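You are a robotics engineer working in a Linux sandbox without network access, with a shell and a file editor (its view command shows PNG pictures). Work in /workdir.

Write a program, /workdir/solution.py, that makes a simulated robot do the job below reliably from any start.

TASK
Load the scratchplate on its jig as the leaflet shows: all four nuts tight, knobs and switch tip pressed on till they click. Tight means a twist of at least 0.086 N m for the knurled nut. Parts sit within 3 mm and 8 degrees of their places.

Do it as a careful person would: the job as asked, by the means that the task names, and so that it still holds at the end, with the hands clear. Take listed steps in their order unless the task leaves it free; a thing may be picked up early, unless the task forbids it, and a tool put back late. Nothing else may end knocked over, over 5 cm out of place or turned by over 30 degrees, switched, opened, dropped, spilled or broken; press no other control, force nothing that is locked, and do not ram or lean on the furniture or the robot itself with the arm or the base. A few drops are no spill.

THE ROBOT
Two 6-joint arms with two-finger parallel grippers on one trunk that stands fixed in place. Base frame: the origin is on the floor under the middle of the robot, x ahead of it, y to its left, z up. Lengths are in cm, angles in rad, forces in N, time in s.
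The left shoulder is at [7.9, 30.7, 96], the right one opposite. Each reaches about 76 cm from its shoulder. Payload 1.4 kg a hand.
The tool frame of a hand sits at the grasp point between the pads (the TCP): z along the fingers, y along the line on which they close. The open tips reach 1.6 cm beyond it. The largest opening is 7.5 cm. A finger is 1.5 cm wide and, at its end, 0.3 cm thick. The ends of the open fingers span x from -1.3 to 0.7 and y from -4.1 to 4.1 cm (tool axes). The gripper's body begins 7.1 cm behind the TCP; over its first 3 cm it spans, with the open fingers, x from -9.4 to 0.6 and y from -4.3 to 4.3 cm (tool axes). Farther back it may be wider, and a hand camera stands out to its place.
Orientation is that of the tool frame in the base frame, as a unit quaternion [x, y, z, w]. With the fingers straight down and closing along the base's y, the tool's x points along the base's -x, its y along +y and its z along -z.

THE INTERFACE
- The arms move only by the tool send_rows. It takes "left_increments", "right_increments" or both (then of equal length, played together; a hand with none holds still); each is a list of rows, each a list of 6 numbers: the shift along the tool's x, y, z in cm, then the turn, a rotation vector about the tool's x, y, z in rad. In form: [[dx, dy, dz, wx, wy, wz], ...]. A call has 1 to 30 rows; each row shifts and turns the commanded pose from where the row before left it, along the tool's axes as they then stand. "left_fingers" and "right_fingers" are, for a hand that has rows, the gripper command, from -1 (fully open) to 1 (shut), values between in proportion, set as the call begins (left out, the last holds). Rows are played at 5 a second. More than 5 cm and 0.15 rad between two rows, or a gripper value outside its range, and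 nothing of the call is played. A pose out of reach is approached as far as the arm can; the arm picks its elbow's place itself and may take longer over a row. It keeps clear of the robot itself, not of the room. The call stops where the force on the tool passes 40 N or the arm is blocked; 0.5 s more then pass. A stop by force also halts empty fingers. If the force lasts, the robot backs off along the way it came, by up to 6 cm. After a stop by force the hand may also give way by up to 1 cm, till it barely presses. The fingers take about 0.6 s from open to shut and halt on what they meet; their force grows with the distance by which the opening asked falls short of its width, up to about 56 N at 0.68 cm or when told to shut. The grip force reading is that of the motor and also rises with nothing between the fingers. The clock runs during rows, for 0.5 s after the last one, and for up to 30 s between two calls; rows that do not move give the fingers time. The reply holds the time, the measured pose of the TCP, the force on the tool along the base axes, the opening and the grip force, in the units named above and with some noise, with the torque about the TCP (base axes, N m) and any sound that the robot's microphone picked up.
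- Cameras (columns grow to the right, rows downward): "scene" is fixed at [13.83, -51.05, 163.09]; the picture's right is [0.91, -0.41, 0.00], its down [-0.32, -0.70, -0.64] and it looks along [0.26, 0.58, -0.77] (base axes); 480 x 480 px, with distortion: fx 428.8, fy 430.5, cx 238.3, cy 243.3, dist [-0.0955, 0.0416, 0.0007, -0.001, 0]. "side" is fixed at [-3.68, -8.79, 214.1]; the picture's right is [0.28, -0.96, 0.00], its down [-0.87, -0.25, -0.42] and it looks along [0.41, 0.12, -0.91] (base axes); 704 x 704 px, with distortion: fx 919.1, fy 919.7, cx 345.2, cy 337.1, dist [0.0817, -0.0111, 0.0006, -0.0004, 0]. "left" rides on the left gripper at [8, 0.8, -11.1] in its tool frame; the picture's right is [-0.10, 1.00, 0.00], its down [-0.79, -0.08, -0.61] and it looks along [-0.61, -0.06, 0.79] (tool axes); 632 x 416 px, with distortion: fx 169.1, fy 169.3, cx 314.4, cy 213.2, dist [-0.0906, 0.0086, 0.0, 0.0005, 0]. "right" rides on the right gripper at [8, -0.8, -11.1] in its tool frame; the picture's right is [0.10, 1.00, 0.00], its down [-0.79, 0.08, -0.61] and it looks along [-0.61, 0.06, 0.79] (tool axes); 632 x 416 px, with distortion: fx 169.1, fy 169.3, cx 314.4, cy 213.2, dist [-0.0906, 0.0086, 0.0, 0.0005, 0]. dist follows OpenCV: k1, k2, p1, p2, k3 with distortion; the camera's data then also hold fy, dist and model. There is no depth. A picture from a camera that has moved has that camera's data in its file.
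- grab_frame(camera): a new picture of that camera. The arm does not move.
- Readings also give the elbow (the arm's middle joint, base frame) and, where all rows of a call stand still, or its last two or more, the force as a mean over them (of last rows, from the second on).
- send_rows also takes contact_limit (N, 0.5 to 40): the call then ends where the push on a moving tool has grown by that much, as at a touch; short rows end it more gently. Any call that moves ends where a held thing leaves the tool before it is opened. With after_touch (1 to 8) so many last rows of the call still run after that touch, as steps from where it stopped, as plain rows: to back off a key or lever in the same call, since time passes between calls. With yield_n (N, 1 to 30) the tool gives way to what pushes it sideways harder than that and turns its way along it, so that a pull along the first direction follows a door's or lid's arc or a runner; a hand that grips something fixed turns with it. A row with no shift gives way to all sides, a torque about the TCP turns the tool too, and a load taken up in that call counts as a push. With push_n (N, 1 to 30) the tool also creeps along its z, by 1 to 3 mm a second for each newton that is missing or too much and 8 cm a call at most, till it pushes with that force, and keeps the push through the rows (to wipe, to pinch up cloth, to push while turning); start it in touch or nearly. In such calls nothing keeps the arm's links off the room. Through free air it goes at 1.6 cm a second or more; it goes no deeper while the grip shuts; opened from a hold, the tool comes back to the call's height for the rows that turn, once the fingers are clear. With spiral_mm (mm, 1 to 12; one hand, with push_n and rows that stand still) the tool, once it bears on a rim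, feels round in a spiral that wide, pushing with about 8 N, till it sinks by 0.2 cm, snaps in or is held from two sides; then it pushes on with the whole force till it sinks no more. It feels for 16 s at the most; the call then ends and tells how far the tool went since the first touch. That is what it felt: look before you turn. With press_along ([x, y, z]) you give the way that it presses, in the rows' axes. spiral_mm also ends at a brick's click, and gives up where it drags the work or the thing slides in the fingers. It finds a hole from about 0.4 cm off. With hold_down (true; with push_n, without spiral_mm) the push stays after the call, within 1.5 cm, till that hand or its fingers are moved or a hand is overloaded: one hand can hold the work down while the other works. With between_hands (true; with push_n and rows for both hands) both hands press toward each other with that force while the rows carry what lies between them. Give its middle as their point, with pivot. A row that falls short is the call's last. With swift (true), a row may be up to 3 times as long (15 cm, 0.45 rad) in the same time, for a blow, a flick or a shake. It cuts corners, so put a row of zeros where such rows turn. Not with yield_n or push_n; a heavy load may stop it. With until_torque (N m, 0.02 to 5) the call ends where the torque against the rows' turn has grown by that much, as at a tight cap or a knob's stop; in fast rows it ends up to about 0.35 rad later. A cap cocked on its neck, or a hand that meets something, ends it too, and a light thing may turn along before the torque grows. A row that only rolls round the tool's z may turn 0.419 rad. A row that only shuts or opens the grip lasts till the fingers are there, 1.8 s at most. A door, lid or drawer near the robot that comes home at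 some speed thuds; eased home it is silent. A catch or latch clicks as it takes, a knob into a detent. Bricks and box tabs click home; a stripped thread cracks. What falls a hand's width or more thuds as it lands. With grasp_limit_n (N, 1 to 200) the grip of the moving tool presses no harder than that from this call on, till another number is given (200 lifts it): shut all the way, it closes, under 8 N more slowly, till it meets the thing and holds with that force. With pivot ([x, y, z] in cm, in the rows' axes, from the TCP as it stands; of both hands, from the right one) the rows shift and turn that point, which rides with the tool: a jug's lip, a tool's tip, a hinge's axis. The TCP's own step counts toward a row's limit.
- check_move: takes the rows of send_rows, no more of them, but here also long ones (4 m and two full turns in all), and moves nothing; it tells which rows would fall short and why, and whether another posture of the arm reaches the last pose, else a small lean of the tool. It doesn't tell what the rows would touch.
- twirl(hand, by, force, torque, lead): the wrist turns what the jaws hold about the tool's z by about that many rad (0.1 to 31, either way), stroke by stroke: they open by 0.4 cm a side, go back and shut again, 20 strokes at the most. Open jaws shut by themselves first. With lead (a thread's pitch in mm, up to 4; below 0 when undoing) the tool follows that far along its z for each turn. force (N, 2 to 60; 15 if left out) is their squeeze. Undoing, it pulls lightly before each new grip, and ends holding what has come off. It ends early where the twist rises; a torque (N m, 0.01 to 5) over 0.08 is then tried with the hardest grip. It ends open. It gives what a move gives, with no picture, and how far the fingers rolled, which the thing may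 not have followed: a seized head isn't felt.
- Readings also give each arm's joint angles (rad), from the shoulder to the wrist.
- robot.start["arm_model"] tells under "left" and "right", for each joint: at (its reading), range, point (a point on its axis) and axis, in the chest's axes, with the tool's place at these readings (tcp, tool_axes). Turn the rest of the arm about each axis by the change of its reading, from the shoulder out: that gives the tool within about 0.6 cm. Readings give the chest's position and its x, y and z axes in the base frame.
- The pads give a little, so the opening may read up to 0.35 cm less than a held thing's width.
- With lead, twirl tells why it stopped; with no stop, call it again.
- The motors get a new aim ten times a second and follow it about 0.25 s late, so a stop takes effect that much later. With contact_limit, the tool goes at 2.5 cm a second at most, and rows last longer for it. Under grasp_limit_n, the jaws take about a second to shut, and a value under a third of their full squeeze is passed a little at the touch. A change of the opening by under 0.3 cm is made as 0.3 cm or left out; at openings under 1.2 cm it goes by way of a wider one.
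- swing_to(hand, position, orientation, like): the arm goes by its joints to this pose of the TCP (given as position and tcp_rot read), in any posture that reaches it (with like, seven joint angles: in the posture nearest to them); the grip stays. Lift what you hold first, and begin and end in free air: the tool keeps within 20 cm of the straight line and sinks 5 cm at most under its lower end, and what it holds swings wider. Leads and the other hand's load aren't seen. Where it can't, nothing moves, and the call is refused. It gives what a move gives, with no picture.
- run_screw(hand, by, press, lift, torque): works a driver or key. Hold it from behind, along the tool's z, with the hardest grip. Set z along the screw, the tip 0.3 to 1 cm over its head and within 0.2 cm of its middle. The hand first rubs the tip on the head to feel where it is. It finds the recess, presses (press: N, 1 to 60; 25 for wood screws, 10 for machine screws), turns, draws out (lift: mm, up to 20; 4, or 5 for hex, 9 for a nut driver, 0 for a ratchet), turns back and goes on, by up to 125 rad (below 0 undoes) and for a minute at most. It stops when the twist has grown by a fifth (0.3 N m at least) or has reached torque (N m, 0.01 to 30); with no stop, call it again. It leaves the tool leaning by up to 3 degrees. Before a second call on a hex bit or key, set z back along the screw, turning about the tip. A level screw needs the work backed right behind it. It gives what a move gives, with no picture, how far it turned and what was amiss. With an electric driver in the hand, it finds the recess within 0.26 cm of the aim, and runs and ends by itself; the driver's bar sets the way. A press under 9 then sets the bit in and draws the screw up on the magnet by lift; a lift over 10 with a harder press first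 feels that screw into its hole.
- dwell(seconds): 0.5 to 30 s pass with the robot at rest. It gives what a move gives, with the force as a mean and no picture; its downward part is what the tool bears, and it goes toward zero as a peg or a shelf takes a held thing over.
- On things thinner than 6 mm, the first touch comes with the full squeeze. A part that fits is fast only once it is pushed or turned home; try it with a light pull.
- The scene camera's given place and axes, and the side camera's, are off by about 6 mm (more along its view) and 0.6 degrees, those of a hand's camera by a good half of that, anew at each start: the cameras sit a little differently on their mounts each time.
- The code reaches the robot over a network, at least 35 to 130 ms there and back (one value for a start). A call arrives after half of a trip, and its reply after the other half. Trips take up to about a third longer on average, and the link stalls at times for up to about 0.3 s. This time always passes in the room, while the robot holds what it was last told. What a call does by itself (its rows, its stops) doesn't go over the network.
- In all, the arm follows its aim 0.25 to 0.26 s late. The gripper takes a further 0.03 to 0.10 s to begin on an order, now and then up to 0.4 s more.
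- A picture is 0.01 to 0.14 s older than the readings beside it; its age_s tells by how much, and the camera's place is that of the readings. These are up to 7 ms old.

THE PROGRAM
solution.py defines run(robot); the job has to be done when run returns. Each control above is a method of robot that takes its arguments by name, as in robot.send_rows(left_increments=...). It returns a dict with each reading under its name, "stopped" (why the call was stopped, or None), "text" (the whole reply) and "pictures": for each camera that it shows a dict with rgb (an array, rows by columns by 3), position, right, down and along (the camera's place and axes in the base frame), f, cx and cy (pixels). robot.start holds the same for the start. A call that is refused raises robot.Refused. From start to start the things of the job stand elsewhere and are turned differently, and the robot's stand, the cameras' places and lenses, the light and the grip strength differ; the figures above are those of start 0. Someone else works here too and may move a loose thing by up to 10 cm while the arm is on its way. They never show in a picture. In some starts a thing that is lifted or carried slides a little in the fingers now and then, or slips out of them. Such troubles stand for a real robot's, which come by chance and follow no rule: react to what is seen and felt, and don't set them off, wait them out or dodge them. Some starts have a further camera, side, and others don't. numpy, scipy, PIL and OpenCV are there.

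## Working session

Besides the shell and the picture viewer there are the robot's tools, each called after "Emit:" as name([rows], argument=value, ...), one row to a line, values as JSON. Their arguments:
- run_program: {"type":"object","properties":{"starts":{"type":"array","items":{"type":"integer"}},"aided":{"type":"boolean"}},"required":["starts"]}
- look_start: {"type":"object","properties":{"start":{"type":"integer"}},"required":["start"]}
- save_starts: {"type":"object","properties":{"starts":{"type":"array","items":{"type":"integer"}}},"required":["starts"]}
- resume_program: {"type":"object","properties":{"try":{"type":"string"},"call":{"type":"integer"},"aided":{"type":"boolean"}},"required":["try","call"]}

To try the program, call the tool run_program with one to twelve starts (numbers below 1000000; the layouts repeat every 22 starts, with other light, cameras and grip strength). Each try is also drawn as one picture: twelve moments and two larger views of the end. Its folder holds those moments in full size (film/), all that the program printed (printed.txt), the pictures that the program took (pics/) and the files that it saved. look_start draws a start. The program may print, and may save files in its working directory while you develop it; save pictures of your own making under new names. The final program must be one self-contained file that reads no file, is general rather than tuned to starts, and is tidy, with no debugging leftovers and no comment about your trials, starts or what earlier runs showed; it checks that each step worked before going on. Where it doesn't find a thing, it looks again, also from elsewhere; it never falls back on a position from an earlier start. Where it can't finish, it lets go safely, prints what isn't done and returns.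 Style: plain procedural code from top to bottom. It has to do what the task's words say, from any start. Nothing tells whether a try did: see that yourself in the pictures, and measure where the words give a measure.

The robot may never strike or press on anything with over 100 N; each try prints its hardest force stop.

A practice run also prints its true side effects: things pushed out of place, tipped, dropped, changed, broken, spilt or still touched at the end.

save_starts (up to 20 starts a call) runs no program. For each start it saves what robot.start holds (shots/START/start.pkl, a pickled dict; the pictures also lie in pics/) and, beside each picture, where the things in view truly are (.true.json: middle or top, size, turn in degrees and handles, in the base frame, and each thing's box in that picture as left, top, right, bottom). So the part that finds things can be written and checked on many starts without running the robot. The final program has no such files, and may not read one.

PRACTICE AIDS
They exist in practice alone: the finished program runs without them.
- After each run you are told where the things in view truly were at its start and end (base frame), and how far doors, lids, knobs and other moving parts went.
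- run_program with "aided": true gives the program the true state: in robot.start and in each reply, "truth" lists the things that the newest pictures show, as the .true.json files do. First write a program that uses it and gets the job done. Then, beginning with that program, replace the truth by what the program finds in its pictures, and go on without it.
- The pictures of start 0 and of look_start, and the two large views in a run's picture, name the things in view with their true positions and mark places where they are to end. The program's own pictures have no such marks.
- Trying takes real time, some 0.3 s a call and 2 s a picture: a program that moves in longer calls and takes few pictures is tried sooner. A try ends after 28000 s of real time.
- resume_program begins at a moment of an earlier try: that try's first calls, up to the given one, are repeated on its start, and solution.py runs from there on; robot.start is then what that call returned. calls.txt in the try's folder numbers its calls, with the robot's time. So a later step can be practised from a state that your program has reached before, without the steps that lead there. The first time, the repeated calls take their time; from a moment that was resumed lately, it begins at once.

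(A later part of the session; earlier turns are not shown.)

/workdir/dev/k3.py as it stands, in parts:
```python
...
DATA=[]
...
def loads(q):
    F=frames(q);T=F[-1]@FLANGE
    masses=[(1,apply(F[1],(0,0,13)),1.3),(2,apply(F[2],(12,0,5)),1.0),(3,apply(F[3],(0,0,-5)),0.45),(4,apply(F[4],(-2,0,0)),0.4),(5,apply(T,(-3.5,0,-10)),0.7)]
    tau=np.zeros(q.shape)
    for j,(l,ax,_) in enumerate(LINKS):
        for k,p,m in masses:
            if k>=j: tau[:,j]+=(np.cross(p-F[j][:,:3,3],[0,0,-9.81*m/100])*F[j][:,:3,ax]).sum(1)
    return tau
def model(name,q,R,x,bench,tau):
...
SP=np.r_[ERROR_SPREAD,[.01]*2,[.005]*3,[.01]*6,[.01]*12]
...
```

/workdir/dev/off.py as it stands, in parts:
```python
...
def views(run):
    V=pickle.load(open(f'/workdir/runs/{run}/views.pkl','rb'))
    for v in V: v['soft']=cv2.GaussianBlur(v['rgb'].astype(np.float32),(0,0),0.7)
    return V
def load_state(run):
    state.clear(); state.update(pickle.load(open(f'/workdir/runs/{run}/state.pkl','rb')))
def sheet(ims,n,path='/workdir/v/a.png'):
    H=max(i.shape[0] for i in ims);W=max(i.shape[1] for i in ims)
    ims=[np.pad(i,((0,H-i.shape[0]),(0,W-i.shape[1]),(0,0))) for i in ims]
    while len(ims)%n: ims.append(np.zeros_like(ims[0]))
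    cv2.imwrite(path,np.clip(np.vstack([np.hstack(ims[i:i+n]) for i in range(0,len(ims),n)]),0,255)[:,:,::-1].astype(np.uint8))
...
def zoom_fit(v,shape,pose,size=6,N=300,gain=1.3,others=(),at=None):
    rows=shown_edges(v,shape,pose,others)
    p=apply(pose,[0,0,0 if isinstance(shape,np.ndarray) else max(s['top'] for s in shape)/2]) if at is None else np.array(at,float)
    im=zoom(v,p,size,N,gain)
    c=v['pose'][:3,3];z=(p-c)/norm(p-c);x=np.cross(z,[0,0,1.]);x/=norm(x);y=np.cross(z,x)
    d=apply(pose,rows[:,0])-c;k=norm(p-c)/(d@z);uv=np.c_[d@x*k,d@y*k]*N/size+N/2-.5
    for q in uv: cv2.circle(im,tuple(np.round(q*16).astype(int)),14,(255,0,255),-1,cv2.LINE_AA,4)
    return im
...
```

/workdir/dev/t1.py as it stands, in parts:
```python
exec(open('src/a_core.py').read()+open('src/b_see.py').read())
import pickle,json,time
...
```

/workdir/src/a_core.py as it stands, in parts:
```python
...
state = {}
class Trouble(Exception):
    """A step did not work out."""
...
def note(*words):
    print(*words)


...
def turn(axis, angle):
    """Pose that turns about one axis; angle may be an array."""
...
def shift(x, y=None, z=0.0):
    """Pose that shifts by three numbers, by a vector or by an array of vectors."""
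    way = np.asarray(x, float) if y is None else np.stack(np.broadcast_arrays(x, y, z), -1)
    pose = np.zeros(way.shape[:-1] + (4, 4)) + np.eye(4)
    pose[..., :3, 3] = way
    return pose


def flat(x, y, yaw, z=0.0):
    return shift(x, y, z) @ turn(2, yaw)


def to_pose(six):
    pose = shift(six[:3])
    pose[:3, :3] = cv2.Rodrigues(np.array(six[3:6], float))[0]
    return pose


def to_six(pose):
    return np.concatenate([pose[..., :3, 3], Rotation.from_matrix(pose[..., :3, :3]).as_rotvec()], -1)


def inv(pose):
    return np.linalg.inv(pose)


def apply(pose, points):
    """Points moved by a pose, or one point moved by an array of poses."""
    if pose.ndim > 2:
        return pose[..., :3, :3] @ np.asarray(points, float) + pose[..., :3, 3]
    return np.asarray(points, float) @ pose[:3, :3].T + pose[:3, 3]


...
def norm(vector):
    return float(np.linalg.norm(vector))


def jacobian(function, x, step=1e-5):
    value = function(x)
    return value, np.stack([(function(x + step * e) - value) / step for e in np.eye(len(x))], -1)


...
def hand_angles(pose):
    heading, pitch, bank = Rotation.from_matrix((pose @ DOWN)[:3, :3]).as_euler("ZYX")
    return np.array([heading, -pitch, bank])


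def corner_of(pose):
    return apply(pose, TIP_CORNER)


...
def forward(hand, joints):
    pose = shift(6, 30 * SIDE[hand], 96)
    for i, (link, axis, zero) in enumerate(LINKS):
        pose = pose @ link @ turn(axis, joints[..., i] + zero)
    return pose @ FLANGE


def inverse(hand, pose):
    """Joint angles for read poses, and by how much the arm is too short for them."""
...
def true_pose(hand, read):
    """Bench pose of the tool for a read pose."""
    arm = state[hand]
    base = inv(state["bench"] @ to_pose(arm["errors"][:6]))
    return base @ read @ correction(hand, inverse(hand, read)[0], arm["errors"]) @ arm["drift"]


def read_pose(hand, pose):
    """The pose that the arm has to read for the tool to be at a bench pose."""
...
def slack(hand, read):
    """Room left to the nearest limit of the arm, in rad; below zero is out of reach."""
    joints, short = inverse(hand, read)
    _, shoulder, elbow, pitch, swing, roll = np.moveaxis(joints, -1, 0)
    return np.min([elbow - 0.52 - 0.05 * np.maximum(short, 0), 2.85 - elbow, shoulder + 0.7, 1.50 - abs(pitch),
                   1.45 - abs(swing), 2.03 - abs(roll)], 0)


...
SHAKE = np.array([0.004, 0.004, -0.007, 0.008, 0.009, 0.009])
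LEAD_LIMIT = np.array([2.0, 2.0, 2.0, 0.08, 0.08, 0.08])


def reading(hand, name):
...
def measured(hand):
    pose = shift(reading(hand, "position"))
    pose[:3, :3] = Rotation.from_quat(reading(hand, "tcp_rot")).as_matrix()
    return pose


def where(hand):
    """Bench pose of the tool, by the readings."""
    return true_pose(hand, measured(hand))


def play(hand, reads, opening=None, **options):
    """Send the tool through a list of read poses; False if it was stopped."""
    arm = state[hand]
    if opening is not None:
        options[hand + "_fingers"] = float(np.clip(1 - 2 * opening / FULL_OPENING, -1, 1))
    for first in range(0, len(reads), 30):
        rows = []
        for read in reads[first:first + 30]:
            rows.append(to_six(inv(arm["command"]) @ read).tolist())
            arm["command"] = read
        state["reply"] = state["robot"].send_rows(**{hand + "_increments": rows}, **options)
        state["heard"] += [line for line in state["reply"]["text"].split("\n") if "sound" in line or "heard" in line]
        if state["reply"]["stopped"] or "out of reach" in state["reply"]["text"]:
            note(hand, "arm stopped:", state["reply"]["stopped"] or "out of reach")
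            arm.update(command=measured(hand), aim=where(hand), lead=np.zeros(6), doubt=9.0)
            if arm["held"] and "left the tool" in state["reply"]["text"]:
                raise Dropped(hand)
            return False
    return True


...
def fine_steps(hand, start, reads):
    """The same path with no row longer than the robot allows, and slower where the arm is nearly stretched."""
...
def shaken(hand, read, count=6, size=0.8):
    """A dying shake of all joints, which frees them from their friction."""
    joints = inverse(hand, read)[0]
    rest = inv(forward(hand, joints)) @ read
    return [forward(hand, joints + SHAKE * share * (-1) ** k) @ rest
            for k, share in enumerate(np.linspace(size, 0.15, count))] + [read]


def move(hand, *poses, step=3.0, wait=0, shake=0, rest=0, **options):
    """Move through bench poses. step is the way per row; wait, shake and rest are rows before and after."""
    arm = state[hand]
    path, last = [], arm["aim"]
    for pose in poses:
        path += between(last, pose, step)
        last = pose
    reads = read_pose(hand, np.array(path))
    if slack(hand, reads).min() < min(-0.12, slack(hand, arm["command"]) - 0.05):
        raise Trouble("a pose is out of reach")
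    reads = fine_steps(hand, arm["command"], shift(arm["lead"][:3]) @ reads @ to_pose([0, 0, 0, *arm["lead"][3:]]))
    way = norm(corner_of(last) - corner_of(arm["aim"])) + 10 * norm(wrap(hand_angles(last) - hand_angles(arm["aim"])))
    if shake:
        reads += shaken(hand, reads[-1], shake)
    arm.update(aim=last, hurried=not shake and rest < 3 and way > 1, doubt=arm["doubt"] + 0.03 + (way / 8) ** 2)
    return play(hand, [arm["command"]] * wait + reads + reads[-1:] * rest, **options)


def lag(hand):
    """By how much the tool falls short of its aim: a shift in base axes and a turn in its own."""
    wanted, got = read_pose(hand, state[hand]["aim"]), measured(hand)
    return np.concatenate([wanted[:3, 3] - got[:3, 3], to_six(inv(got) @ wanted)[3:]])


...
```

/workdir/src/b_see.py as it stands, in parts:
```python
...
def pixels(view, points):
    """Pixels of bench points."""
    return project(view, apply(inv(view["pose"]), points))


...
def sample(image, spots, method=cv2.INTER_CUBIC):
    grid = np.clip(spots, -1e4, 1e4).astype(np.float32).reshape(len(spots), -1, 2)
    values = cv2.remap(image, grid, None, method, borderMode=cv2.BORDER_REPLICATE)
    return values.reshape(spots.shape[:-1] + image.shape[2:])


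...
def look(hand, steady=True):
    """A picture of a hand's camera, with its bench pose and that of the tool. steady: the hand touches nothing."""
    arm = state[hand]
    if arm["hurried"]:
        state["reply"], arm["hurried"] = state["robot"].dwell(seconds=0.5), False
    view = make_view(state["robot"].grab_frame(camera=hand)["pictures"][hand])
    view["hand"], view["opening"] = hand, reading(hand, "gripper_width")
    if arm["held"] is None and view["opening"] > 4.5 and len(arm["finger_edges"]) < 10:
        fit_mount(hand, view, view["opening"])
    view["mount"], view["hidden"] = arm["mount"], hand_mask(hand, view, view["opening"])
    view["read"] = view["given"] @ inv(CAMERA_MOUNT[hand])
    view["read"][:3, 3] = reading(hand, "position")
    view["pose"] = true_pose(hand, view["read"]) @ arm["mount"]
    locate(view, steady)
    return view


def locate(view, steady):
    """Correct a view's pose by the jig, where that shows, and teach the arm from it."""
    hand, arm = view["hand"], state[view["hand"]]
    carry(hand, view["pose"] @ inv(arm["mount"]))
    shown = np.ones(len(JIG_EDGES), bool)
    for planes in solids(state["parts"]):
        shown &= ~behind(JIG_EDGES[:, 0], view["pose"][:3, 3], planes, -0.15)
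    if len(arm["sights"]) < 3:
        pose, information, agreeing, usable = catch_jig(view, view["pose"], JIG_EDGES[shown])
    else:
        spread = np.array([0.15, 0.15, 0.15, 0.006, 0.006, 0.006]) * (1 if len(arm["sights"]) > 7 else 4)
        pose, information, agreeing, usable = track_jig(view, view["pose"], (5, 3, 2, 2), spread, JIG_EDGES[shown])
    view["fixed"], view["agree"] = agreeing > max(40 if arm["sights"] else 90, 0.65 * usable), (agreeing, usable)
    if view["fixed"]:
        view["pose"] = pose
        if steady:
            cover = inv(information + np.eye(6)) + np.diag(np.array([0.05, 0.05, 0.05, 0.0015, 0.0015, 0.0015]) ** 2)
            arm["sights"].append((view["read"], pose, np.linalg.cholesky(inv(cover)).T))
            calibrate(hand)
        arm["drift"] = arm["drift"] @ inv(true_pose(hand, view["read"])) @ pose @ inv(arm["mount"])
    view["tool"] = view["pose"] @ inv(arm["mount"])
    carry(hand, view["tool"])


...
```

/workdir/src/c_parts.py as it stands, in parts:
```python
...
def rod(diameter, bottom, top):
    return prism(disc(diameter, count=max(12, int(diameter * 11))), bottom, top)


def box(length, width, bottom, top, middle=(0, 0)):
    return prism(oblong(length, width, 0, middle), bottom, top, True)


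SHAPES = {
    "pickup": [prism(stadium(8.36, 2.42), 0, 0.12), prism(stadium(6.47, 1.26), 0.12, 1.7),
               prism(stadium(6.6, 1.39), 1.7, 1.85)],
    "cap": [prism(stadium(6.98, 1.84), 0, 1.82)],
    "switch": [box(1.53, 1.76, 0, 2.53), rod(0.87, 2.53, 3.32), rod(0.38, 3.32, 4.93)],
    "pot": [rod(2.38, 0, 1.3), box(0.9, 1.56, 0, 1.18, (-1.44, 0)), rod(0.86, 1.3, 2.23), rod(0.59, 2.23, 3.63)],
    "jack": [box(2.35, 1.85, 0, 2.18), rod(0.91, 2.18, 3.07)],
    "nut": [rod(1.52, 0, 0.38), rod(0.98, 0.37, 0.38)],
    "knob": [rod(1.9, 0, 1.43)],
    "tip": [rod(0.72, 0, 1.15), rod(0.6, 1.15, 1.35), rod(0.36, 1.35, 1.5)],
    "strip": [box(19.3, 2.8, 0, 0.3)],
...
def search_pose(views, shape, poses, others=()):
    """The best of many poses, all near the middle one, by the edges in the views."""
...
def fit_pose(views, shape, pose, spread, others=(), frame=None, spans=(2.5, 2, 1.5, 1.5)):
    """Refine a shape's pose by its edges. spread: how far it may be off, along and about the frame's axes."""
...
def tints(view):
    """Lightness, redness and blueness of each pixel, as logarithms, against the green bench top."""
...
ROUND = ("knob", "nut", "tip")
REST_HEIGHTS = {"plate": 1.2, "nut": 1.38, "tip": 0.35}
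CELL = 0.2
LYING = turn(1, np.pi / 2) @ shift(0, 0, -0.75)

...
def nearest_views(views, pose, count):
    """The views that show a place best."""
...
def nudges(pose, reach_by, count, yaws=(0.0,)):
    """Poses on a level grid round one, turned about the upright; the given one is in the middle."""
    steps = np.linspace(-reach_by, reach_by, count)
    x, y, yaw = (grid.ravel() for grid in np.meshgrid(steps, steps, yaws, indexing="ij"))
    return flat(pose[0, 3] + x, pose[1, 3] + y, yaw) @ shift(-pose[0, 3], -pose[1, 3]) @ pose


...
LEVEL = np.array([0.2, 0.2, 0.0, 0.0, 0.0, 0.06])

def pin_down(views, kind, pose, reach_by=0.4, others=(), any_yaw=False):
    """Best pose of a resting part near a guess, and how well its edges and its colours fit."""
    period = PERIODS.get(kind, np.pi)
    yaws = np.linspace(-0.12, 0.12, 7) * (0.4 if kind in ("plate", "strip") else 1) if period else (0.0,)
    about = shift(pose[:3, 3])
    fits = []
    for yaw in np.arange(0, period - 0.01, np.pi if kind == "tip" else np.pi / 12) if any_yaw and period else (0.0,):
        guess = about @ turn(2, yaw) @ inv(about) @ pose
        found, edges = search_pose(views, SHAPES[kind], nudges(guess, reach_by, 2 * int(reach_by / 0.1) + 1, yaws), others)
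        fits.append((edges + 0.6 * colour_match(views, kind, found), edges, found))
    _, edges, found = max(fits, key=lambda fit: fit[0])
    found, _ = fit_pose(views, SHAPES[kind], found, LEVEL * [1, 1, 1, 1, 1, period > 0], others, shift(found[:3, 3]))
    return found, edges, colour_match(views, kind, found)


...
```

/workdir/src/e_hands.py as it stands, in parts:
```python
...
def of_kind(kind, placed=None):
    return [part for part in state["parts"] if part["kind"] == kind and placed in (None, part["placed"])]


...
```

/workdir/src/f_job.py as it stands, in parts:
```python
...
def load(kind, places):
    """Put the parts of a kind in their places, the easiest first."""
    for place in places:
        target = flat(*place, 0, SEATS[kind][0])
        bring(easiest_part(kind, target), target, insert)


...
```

```bash
cd /workdir; cat > dev/k4.py <<'E'
__name__='x';exec(open('dev/k3.py').read())
for name in sys.argv[1:]:
    out=[];chi=[];X=[];cv=[]
    for n,R,Cm,W,q,mount,bench,e0 in DATA:
        tau=loads(q);N=len(q)
        def res(x): return np.einsum('nij,nj->ni',W,to_six(inv(Cm)@model(name,q,R,x,bench,tau)@mount))
        x=np.r_[e0,np.zeros(23)]
        for it in range(4):
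            r,J=jacobian(res,x);t=1/np.sqrt(1+(r**2).sum(1)/20);A=(J*t[:,None,None]).reshape(-1,len(x));b=(r*t[:,None]).ravel()
            x=x-np.linalg.solve(A.T@A+np.diag(SP**-2),A.T@b+x/SP**2)
        r,J=jacobian(res,x);X.append(x);chi.append(np.sqrt(np.mean(r**2)))
        # causal prediction, for views in a new posture
        for i in range(12,N):
            if np.abs(q[:i]-q[i]).sum(1).min()>0.5:
                A=(J[:i]*t[:i,None,None]).reshape(-1,len(x));b=(r[:i]*t[:i,None]).ravel()
                xi=x-np.linalg.solve(A.T@A+np.diag(SP**-2),A.T@b+x/SP**2)
                cv.append(corner_of(model(name,q[i:i+1],R[i:i+1],xi,bench,tau[i:i+1]))[0]-corner_of(Cm[i]@inv(mount)))
    d=np.array(cv);print(name,np.round(chi,2),len(d),'rms',np.sqrt((d**2).mean(0)),'max',abs(d).max(0))
    if name in('TBS',): print(np.array(X)[:,6:15].round(3),'\n',np.array(X)[:,21:32].round(3))
E
python3 dev/k4.py - T TB TS TBS TH TBSH
```

```text
- [0.79 0.99 0.76 0.78 0.78 0.78] 115 rms [0.055 0.084 0.052] max [0.134 0.386 0.325]
T [0.74 0.98 0.71 0.75 0.75 0.76] 115 rms [0.055 0.082 0.052] max [0.14  0.389 0.329]
TB [0.71 0.98 0.71 0.72 0.73 0.73] 115 rms [0.056 0.081 0.054] max [0.136 0.402 0.328]
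TS [0.72 0.97 0.69 0.74 0.72 0.75] 115 rms [0.055 0.082 0.054] max [0.147 0.395 0.352]
TBS [0.69 0.96 0.68 0.72 0.7  0.72] 115 rms [0.054 0.081 0.055] max [0.154 0.405 0.349]
[[ 0.    -0.003  0.005  0.03  -0.002  0.065  0.001  0.004  0.005]
 [ 0.001  0.     0.005 -0.001 -0.002  0.069 -0.002  0.007 -0.002]
 [-0.006  0.008  0.004  0.004  0.037 -0.037  0.     0.004  0.006]
 [ 0.009  0.007  0.002 -0.012 -0.039 -0.064  0.002  0.004  0.005]
 [-0.006 -0.005  0.003  0.043  0.011 -0.028  0.004  0.002  0.002]
 [-0.002  0.006  0.008  0.034  0.014 -0.036  0.004 -0.001  0.003]] 
 [[-0.001 -0.     0.002  0.002 -0.001 -0.003  0.003 -0.     0.001 -0.007 -0.   ]
 [ 0.003 -0.     0.001  0.001 -0.001  0.002  0.01  -0.    -0.004 -0.003  0.001]
 [-0.007  0.001  0.001 -0.001  0.003  0.001  0.005  0.     0.    -0.011 -0.   ]
 [-0.001  0.001  0.001  0.003  0.004 -0.     0.004  0.001  0.001 -0.002  0.   ]
 [-0.003  0.     0.     0.002  0.002 -0.002 -0.001 -0.003 -0.003 -0.002  0.001]
 [ 0.001  0.     0.002 -0.001  0.001 -0.001  0.001 -0.001 -0.    -0.008  0.   ]]
TH [0.69 0.94 0.64 0.72 0.69 0.71] 115 rms [0.049 0.081 0.055] max [0.142 0.386 0.355]
TBSH [0.68 0.93 0.64 0.69 0.68 0.7 ] 115 rms [0.051 0.08  0.056] max [0.136 0.396 0.352]
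```

```bash
cd /workdir; cat > dev/k5.py <<'E'
exec(open('dev/off.py').read())
import re
for run in ('011_start3','011_start30','011_start32','011_start35','011_start36','014_start35'):
    load_state(run);V={v['call']:v for v in pickle.load(open(f'runs/{run}/views.pkl','rb'))}
    state['left']['drift']=np.eye(4);print('==',run)
    for l in open(f'runs/{run}/out.txt'):
        w=l.split()
        if len(w)>3 and w[2]=='pick': kind=w[3];hand=w[4]
        if len(w)>3 and w[2]=='held' and hand=='left':
            c=int(w[0][1:]);v=V[c]
            d=corner_of(v['tool'])-corner_of(true_pose('left',v['read']))
            if abs(d).max()>0.12: print(c,kind,v['agree'],v['fixed'],d.round(2),hand_angles(v['tool']).round(1))
    if run[:3]=='014':
        for c in (384,398,405,413,421,429): v=V[c];print(c,v['agree'],v['fixed'],(corner_of(v['tool'])-corner_of(true_pose('left',v['read']))).round(2))
E
python3 dev/k5.py
```

```text
== 011_start3
195 pot (0, 9) False [ 0.   -0.08  0.15] [-2.2  0.2 -0. ]
== 011_start30
263 switch (123, 127) True [-0.2   0.02  0.14] [1.1 0.2 0. ]
== 011_start32
121 cap (0, 0) False [-0.13 -0.1   0.25] [-1.6  0.4  0. ]
== 011_start35
86 pickup (213, 269) True [0.2  0.09 0.01] [-0.5  0.7  0. ]
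== 011_start36
71 pickup (40, 49) False [-0.15 -0.11  0.07] [1.5 0.7 0. ]
183 cap (182, 183) True [ 0.08  0.13 -0.02] [-0.1  0.3  0. ]
== 014_start35
384 (55, 58) True [-0.01 -0.05  0.01]
398 (115, 115) True [-0.19  0.12 -0.06]
405 (0, 0) False [-0.04  0.03 -0.05]
413 (0, 0) False [-0.04  0.03 -0.05]
421 (0, 0) False [-0.04  0.04 -0.05]
429 (0, 0) False [-0.04  0.04 -0.05]
```

```bash
cd /workdir; cp -r src dev/src_ctx3; python3 - <<'E'
import re
p='src/a_core.py';s=open(p).read()
s=s.replace('''LEAD_LIMIT = np.array([2.0, 2.0, 2.0, 0.08, 0.08, 0.08])
''','''LEAD_LIMIT = np.array([2.0, 2.0, 2.0, 0.08, 0.08, 0.08])
STIFFNESS = np.array([32000, 32000, 32000, 4000, 4000, 4000])  # of the joints, in N cm per rad
''')
s=s.replace('''        state["heard"] += [line for line in state["reply"]["text"].split("\\n") if "sound" in line or "heard" in line]
''','''        state["heard"] += [line for line in state["reply"]["text"].split("\\n") if "heard" in line]
''')
s=s.replace('''            note(hand, "arm stopped:", state["reply"]["stopped"] or "out of reach")
            arm.update(command=measured(hand), aim=where(hand), lead=np.zeros(6), doubt=9.0)
''','''            arm.update(command=measured(hand), aim=where(hand), doubt=9.0)
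''')
s=s.replace('''def move(hand, *poses, step''','''def commands(hand, poses):
    """What the arm has to be told for the tool to come to rest at bench poses."""
    arm = state[hand]
    reads = read_pose(hand, np.array(poses))
    if slack(hand, reads).min() < min(-0.12, slack(hand, arm["command"]) - 0.05):
        raise Trouble("a pose is out of reach")
    return shift(arm["lead"][:3]) @ reads @ to_pose([0, 0, 0, *arm["lead"][3:]])


def move(hand, *poses, step''')
s=s.replace('''    reads = read_pose(hand, np.array(path))
    if slack(hand, reads).min() < min(-0.12, slack(hand, arm["command"]) - 0.05):
        raise Trouble("a pose is out of reach")
    reads = fine_steps(hand, arm["command"], shift(arm["lead"][:3]) @ reads @ to_pose([0, 0, 0, *arm["lead"][3:]]))
''','''    reads = fine_steps(hand, arm["command"], commands(hand, path))
''')
s=s.replace('''def lag(hand):''','''def give(hand, read):
    """How the joints give way to one newton from below at the fingertips, and by how much these then rise."""
    levers = jacobian(lambda joints: corner_of(forward(hand, joints))[2], inverse(hand, read)[0])[1]
    return levers / STIFFNESS, levers @ (levers / STIFFNESS)


def glide(hand, poses, depths=0.0, shake=0.8):
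    """Go through bench poses, one a row, with the joints kept loose.

    With a depth the tool is sent that far beyond the pose, in the way that makes the soft arm press straight down."""
    arm = state[hand]
    reads = commands(hand, poses)
    joints, (bending, rise) = inverse(hand, reads)[0], give(hand, reads[-1])
    reads = reads @ inv(forward(hand, joints)) @ forward(hand, joints - np.outer(depths, bending) / rise)
    loose = [shaken(hand, read, 1, shake * (-1) ** k)[0] for k, read in enumerate(reads)]
    arm["aim"], arm["hurried"] = poses[-1], False
    return play(hand, fine_steps(hand, arm["command"], loose + shaken(hand, reads[-1], 3, 0.7 * shake)))


def lag(hand):''')
open(p,'w').write(s)

p='src/b_see.py';s=open(p).read()
s=s.replace('''    view["pose"] = true_pose(hand, view["read"]) @ arm["mount"]
    locate''','''    arm["drift"] = np.eye(4)
    view["pose"] = true_pose(hand, view["read"]) @ arm["mount"]
    locate''')
s=s.replace('''np.array([0.15, 0.15, 0.15, 0.006, 0.006, 0.006]) * (1 if len(arm["sights"]) > 7 else 4)''','''np.array([0.1, 0.1, 0.08, 0.004, 0.004, 0.004]) * max(1, 20 / len(arm["sights"]))''')
s=s.replace('''arm["drift"] = arm["drift"] @ inv(true_pose''','''arm["drift"] = inv(true_pose''')
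open(p,'w').write(s)

p='src/c_parts.py';s=open(p).read()
s=s.replace('''    "pot": [rod(2.38, 0, 1.3), box(0.9, 1.56, 0, 1.18, (-1.44, 0)), rod(0.86, 1.3, 2.23), rod(0.59, 2.23, 3.63)],
''','''    "pot": [rod(2.38, 0, 1.3), box(0.9, 1.58, 0, 1.1, (-1.44, 0)), rod(0.86, 1.3, 2.23), rod(0.59, 2.23, 3.63),
            *(box(0.38, 0.26, 0.25, 1.11, (-1.71, y)) for y in (-0.5, 0, 0.5))],
''')
s=s.replace('''"tip": [rod(0.72, 0, 1.15), rod(0.6, 1.15, 1.35), rod(0.36, 1.35, 1.5)],''','''"tip": [rod(0.76, 0, 1.2), rod(0.64, 1.2, 1.4), rod(0.38, 1.4, 1.52)],''')
s=s.replace('"nut": 1.38, "tip": 0.35}','"nut": 1.32, "tip": 0.38}')
open(p,'w').write(s)
E
cat > dev/t17.py <<'E'
exec(open('dev/off.py').read())
load_state('017_start35')
V=views('017_start35')[-3:]
tip=of_kind('tip')[0]
ims=[]
for v in V:
    Q,e,c=pin_down([v],'tip',tip['pose'],0.9,(),True);print(Q[:3,3],Q[:3,2],e,c)
    ims.append(zoom_fit(v,SHAPES['tip'],Q,3,400,1.2))
    for z in (0,0.75,1.5): print('  ',z,sample(v['soft'],pixels(v,apply(Q,[[0,0,z]])))[0])
for run in ('011_start3','011_start30','011_start36'):
    load_state(run);W=views(run)[:16];tip=of_kind('tip')[0];v=nearest_views(W,tip['pose'],1)[0]
    Q,e,c=pin_down([v],'tip',tip['pose'],0.5,(),True);print(run,tip['pose'][:3,2],Q[:3,2],e,c)
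    ims.append(zoom_fit(v,SHAPES['tip'],Q,3,400,1.2))
sheet(ims,3)
E
python3 dev/t17.py
```

```text
[ -9.74  -19.517   0.35 ] [-0.383 -0.924  0.   ] 0.5954289444677975 0.3770638458075455
   0 [25.513  8.659  0.163]
   0.75 [67.028 39.694 13.032]
   1.5 [66.803 41.753 14.31 ]
[ -9.891 -19.962   0.35 ] [ 0.59   0.808 -0.   ] 0.2678342744229283 0.39023913960464823
   0 [68.276 39.236  9.116]
   0.75 [73.808 40.626  7.914]
   1.5 [50.934 44.594 28.726]
[-10.999 -19.252   0.35 ] [0.607 0.795 0.   ] 0.21946187840361203 0.19077432836968855
   0 [44.756 27.074  5.383]
   0.75 [56.587 29.545  2.608]
   1.5 [67.278 45.102 18.526]
011_start3 [0.298 0.955 0.   ] [0.273 0.962 0.   ] 0.3306267115501768 0.6316889012130803
011_start30 [ 0.943  0.332 -0.   ] [ 0.963  0.271 -0.   ] 0.31949951356031425 0.7334013159301721
011_start36 [ 0.992 -0.128 -0.   ] [ 0.99  -0.139 -0.   ] 0.27415356222466103 0.7262186923219662
```

View /workdir/v/a.png

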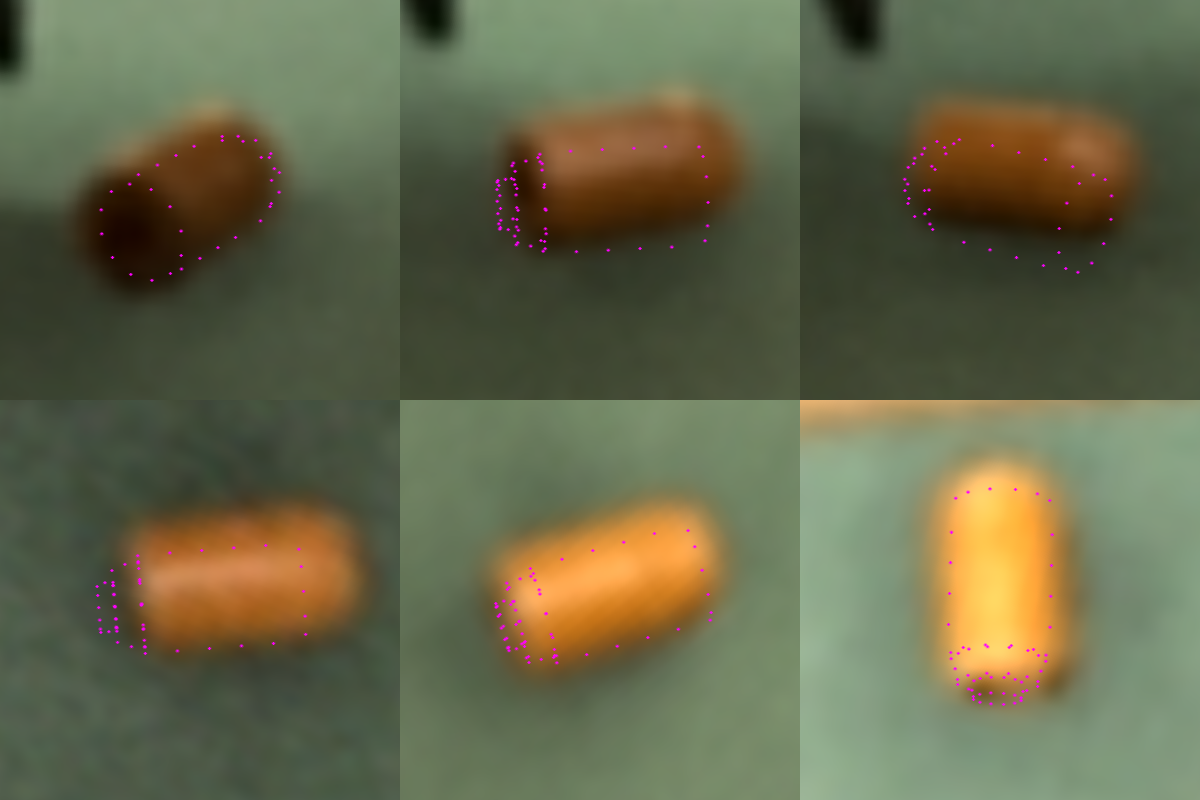

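```bash
cd /workdir; cat > dev/t17.py <<'E'
exec(open('dev/off.py').read())
def in_amber(view):
    amber = np.clip(tints(view)[..., 1] - tints(view)[..., 2], 0.1, 1.3)
    other = {key: value for key, value in view.items() if key not in ("tones", "grain")}
    other["soft"] = np.dstack([60 * np.exp(amber) - 25] * 3)
    return other
D=float(sys.argv[1]);Ln=float(sys.argv[2])
SHAPES['tip']=[rod(D,0,Ln-0.25),rod(D*0.62,Ln-0.25,Ln)]
LYING=turn(1,np.pi/2)@shift(0,0,-Ln/2)
def ends(v,Q):
    grey=v['soft'][...,0];eye=apply(inv(Q),v['pose'][:3,3])-[0,0,Ln/2];eye/=norm(eye)
    near=0 if eye[2]<0 else Ln
    ring=apply(Q,[(x,y,near) for x in (-.08,0,.08) for y in (-.08,0,.08)])
    body=apply(Q,[(0,0,z) for z in np.linspace(0.5,Ln-0.5,4)]+0.0*eye)
    return round(abs(eye[2]),2),'open' if near==0 else 'dome',round(float(np.log(sample(grey,pixels(v,body)).mean()/sample(grey,pixels(v,ring)).mean())),2)
ims=[]
for run in ('017_start35','011_start3','011_start30','011_start36','011_start32','011_start27'):
    load_state(run);W=views(run);W=W[-3:] if run[2]=='7' else W[:16];tip=of_kind('tip')[0]
    P=shift(*apply(tip['pose'],[0,0,.75])[:2],D/2)@turn(2,np.arctan2(tip['pose'][1,2],tip['pose'][0,2]))@LYING
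    for i,v in enumerate(nearest_views(W,tip['pose'],4)):
        a=in_amber(v);F=[]
        for flip in (0,np.pi):
            c=shift(apply(P,[0,0,Ln/2]));G=c@turn(2,flip)@inv(c)@P
            Q,e=search_pose([a],SHAPES['tip'],nudges(G,0.9,19,np.linspace(-.3,.3,7)))
            Q,f=fit_pose([a],SHAPES['tip'],Q,LEVEL*[1,1,1,1,1,2],(),shift(apply(Q,[0,0,Ln/2])))
            F.append((f,e,flip,Q))
        f,e,flip,Q=max(F,key=lambda f:f[0]+f[1])
        print(run,apply(Q,[0,0,Ln/2])[:2].round(2),round(np.degrees(np.arctan2(Q[1,2],Q[0,2]))),np.round([F[0][:2],F[1][:2]],2).tolist(),ends(v,Q),round(norm(v['pose'][:3,3]-Q[:3,3])))
        if i<2: ims.append(zoom_fit(v,SHAPES['tip'],Q,3,300,1.2))
sheet(ims,4)
E
python3 dev/t17.py 0.84 1.62
```

```text
017_start35 [ -9.28 -19.69] -119 [[0.43, 0.35], [0.48, 0.4]] (np.float64(0.23), 'open', 0.8) 16
017_start35 [-10.2  -18.86] 73 [[0.38, 0.45], [0.35, 0.32]] (np.float64(0.21), 'open', 0.23) 15
017_start35 [ -9.98 -19.96] -103 [[0.45, 0.26], [0.47, 0.45]] (np.float64(0.84), 'open', 0.84) 15
011_start3 [-11.06 -23.47] 82 [[0.42, 0.46], [0.31, 0.44]] (np.float64(0.07), 'dome', 0.81) 24
011_start3 [-11.1  -23.87] -108 [[0.38, 0.47], [0.42, 0.45]] (np.float64(0.01), 'dome', 0.99) 24
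011_start3 [-11.   -23.56] -103 [[0.44, 0.43], [0.54, 0.49]] (np.float64(0.22), 'open', 0.74) 24
011_start3 [-11.04 -23.56] -101 [[0.56, 0.34], [0.6, 0.47]] (np.float64(0.38), 'open', 1.17) 24
011_start30 [-13.09 -31.36] -160 [[0.36, 0.46], [0.5, 0.48]] (np.float64(0.11), 'open', 0.57) 24
011_start30 [-12.82 -31.19] 19 [[0.56, 0.46], [0.42, 0.36]] (np.float64(0.35), 'open', 0.3) 24
011_start30 [-12.95 -31.26] 14 [[0.43, 0.46], [0.34, 0.49]] (np.float64(0.08), 'open', 0.17) 27
011_start30 [-12.97 -31.32] 20 [[0.55, 0.44], [0.45, 0.42]] (np.float64(0.07), 'open', 0.26) 28
011_start36 [-23.4 -13.4] 173 [[0.51, 0.39], [0.49, 0.47]] (np.float64(0.27), 'open', 0.53) 24
011_start36 [-23.3  -13.41] 177 [[0.36, 0.41], [0.5, 0.45]] (np.float64(0.15), 'open', 0.46) 28
011_start36 [-23.19 -13.42] -6 [[0.49, 0.42], [0.33, 0.36]] (np.float64(0.14), 'open', 0.41) 33
011_start36 [-23.36 -13.5 ] 177 [[0.47, 0.44], [0.67, 0.37]] (np.float64(0.11), 'open', 0.25) 31
011_start32 [-13.14 -30.25] -148 [[0.49, 0.45], [0.5, 0.49]] (np.float64(0.05), 'open', 0.55) 24
011_start32 [-13.08 -30.27] 32 [[0.46, 0.49], [0.4, 0.38]] (np.float64(0.37), 'open', 0.88) 24
011_start32 [-13.28 -30.36] -154 [[0.42, 0.49], [0.45, 0.52]] (np.float64(0.03), 'dome', 0.79) 26
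011_start32 [-12.97 -30.12] 23 [[0.43, 0.47], [0.34, 0.45]] (np.float64(0.02), 'dome', 0.73) 26
011_start27 [-16.07 -34.8 ] 23 [[0.56, 0.43], [0.52, 0.33]] (np.float64(0.28), 'open', 0.27) 27
011_start27 [-16.26 -34.92] -166 [[0.4, 0.44], [0.49, 0.42]] (np.float64(0.06), 'dome', 0.5) 28
011_start27 [-16.25 -34.85] -162 [[0.4, 0.45], [0.47, 0.43]] (np.float64(0.03), 'dome', 0.5) 29
011_start27 [-16.12 -34.78] -165 [[0.34, 0.32], [0.44, 0.46]] (np.float64(0.26), 'open', 0.64) 33
```

View /workdir/v/a.png

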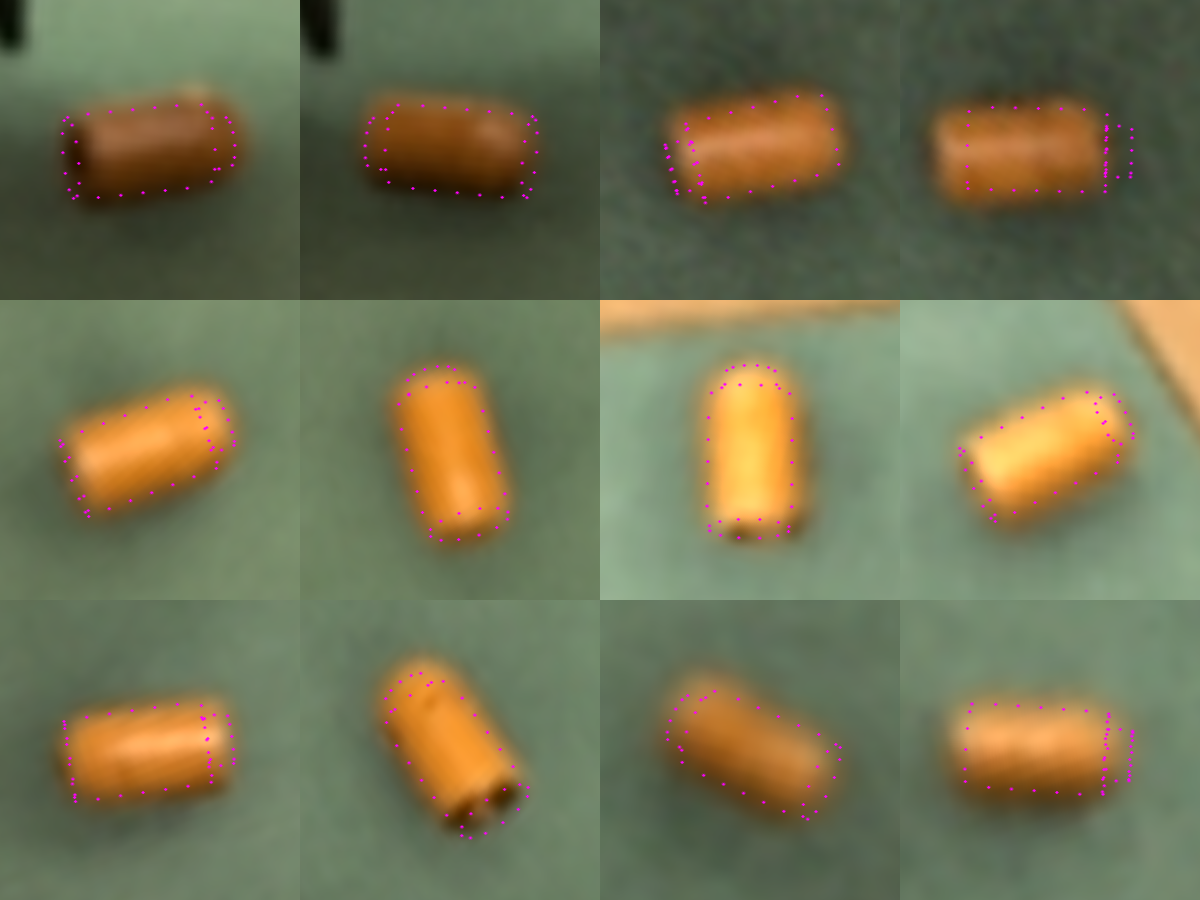

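```bash
cd /workdir; python3 - <<'E'
p='src/c_parts.py';s=open(p).read()
s=s.replace('''"tip": [rod(0.76, 0, 1.2), rod(0.64, 1.2, 1.4), rod(0.38, 1.4, 1.52)],''','''"tip": [rod(0.84, 0, 1.55)],''')
s=s.replace('"nut": 1.32, "tip": 0.38}','"nut": 1.32, "tip": 0.42}').replace('shift(0, 0, -0.75)','shift(0, 0, -0.78)')
s=s.replace('''def pin_down(views''','''def spot_tip(view, pose):
    """The lying tip's pose near a guess, from the amber blot that it makes; None if there is no such blot."""
    eye, middle = view["pose"][:3, 3], apply(pose, (0, 0, 0.78))
    across = np.linalg.svd((middle - eye)[None])[2][1:]
    grid = np.stack(np.meshgrid(*[np.arange(-2.2, 2.2, 0.05)] * 2), -1)
    _, redness, blueness = np.moveaxis(sample(tints(view), pixels(view, middle + grid @ across), cv2.INTER_LINEAR), -1, 0)
    count, labels = cv2.connectedComponents(((redness > 0.36) & (blueness < -0.42)).astype(np.uint8))
    blots = [blot for blot in (grid[labels == k] for k in range(1, count)) if 220 < len(blot) < 950]
    if not blots:
        return None
    blot = min(blots, key=lambda blot: norm(blot.mean(0)))
    rays = middle + (blot.mean(0) + np.outer((0, 0.3), np.linalg.eigh(np.cov(blot.T))[1][:, 1])) @ across - eye
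    place, ahead = eye + rays * (middle[2] - eye[2]) / rays[:, 2:]
    way = (ahead - place) * np.sign((ahead - place) @ pose[:3, 2])
    return flat(place[0], place[1], np.arctan2(way[1], way[0]), place[2]) @ LYING


def end_darkness(view, pose):
    """How much darker than its side the tip's end toward the camera is, and which end that is (1 is the top)."""
    end = np.sign(apply(inv(pose), view["pose"][:3, 3])[2] - 0.78)
    face = [(x, y, 0.78 + 0.72 * end) for x in (-0.1, 0, 0.1) for y in (-0.1, 0, 0.1)]
    side = [(-0.3, y, z) for y in (-0.1, 0.1) for z in (0.5, 0.8, 1.1)]
    face, side = (sample(view["soft"], pixels(view, apply(pose, points)))[:, 0].mean() + 6 for points in (face, side))
    return float(np.log(side / face)), end


def pin_down(views''')
open(p,'w').write(s)
E
cat > dev/t17.py <<'E'
exec(open('dev/off.py').read())
ims=[]
for run in ('017_start35','011_start3','011_start30','011_start36','011_start32','011_start27','008_start23','008_start24','008_start26','008_start28','008_start31','008_start33','008_start43'):
    W=views(run);W=W[-3:] if run[2]=='7' else W[:16]
    if run[2]=='8': tip=[p for p in {**pickle.load(open('dev/known0.pkl','rb')),**pickle.load(open('dev/known1.pkl','rb'))}[run] if p['kind']=='tip'][0]
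    else: load_state(run);tip=of_kind('tip')[0]
    o=[]
    for i,v in enumerate(nearest_views(W,tip['pose'],4)):
        Q=spot_tip(v,tip['pose'])
        if Q is None: o.append(None);continue
        o.append((*apply(Q,[0,0,.78])[:2].round(1).tolist(),round(np.degrees(np.arctan2(Q[1,2],Q[0,2])))))
        if i<1: ims.append(zoom_fit(v,SHAPES['tip'],Q,3,240,1.2))
    print(run,o)
sheet(ims,5)
E
python3 dev/t17.py
```

```text
017_start35 [(-9.5, -19.5, 68), (-10.2, -18.8, 54), (-9.9, -20.1, 68)]
011_start3 [(-11.1, -23.6, 80), (-11.0, -23.6, 78), (-11.0, -23.6, 86), (-11.0, -23.5, 79)]
011_start30 [(-13.1, -31.4, 23), (-12.9, -31.2, 19), (-13.1, -31.2, 26), (-13.0, -31.2, 19)]
011_start36 [(-23.4, -13.3, -3), (-23.3, -13.3, 4), (-23.3, -13.2, 8), (-23.3, -13.3, 4)]
011_start32 [(-13.1, -30.1, 22), (-13.0, -30.2, 29), (-13.1, -30.2, 23), (-13.1, -30.1, 19)]
011_start27 [(-16.0, -34.7, 11), (-16.2, -34.7, 24), None, (-16.1, -34.6, 18)]
008_start23 [(-10.7, -37.4, 72), (-10.6, -37.5, 70), (-10.8, -37.5, 83), (-10.8, -37.6, 85)]
008_start24 [(-14.4, -1.6, 123), (-13.7, -2.0, 150), (-13.8, -2.0, 149), (-13.8, -1.9, 143)]
008_start26 [(-15.9, -32.3, 148), (-16.0, -32.1, 146), (-15.9, -32.4, 149), (-15.9, -32.4, 148)]
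008_start28 [(-4.7, -16.6, 172), (-4.7, -16.6, 162), (-4.7, -16.5, 163), (-4.6, -16.5, 160)]
008_start31 [(-12.4, -28.9, 20), (-12.3, -29.0, 21), (-12.3, -28.9, 21), (-12.3, -29.0, 20)]
008_start33 [(-10.8, -29.9, 93), (-10.6, -29.8, 93), (-10.7, -30.2, 123), (-10.7, -30.1, 108)]
008_start43 [(-14.4, -22.6, 173), (-14.4, -22.7, 173), (-14.4, -22.7, 173), (-14.5, -22.5, 167)]
```

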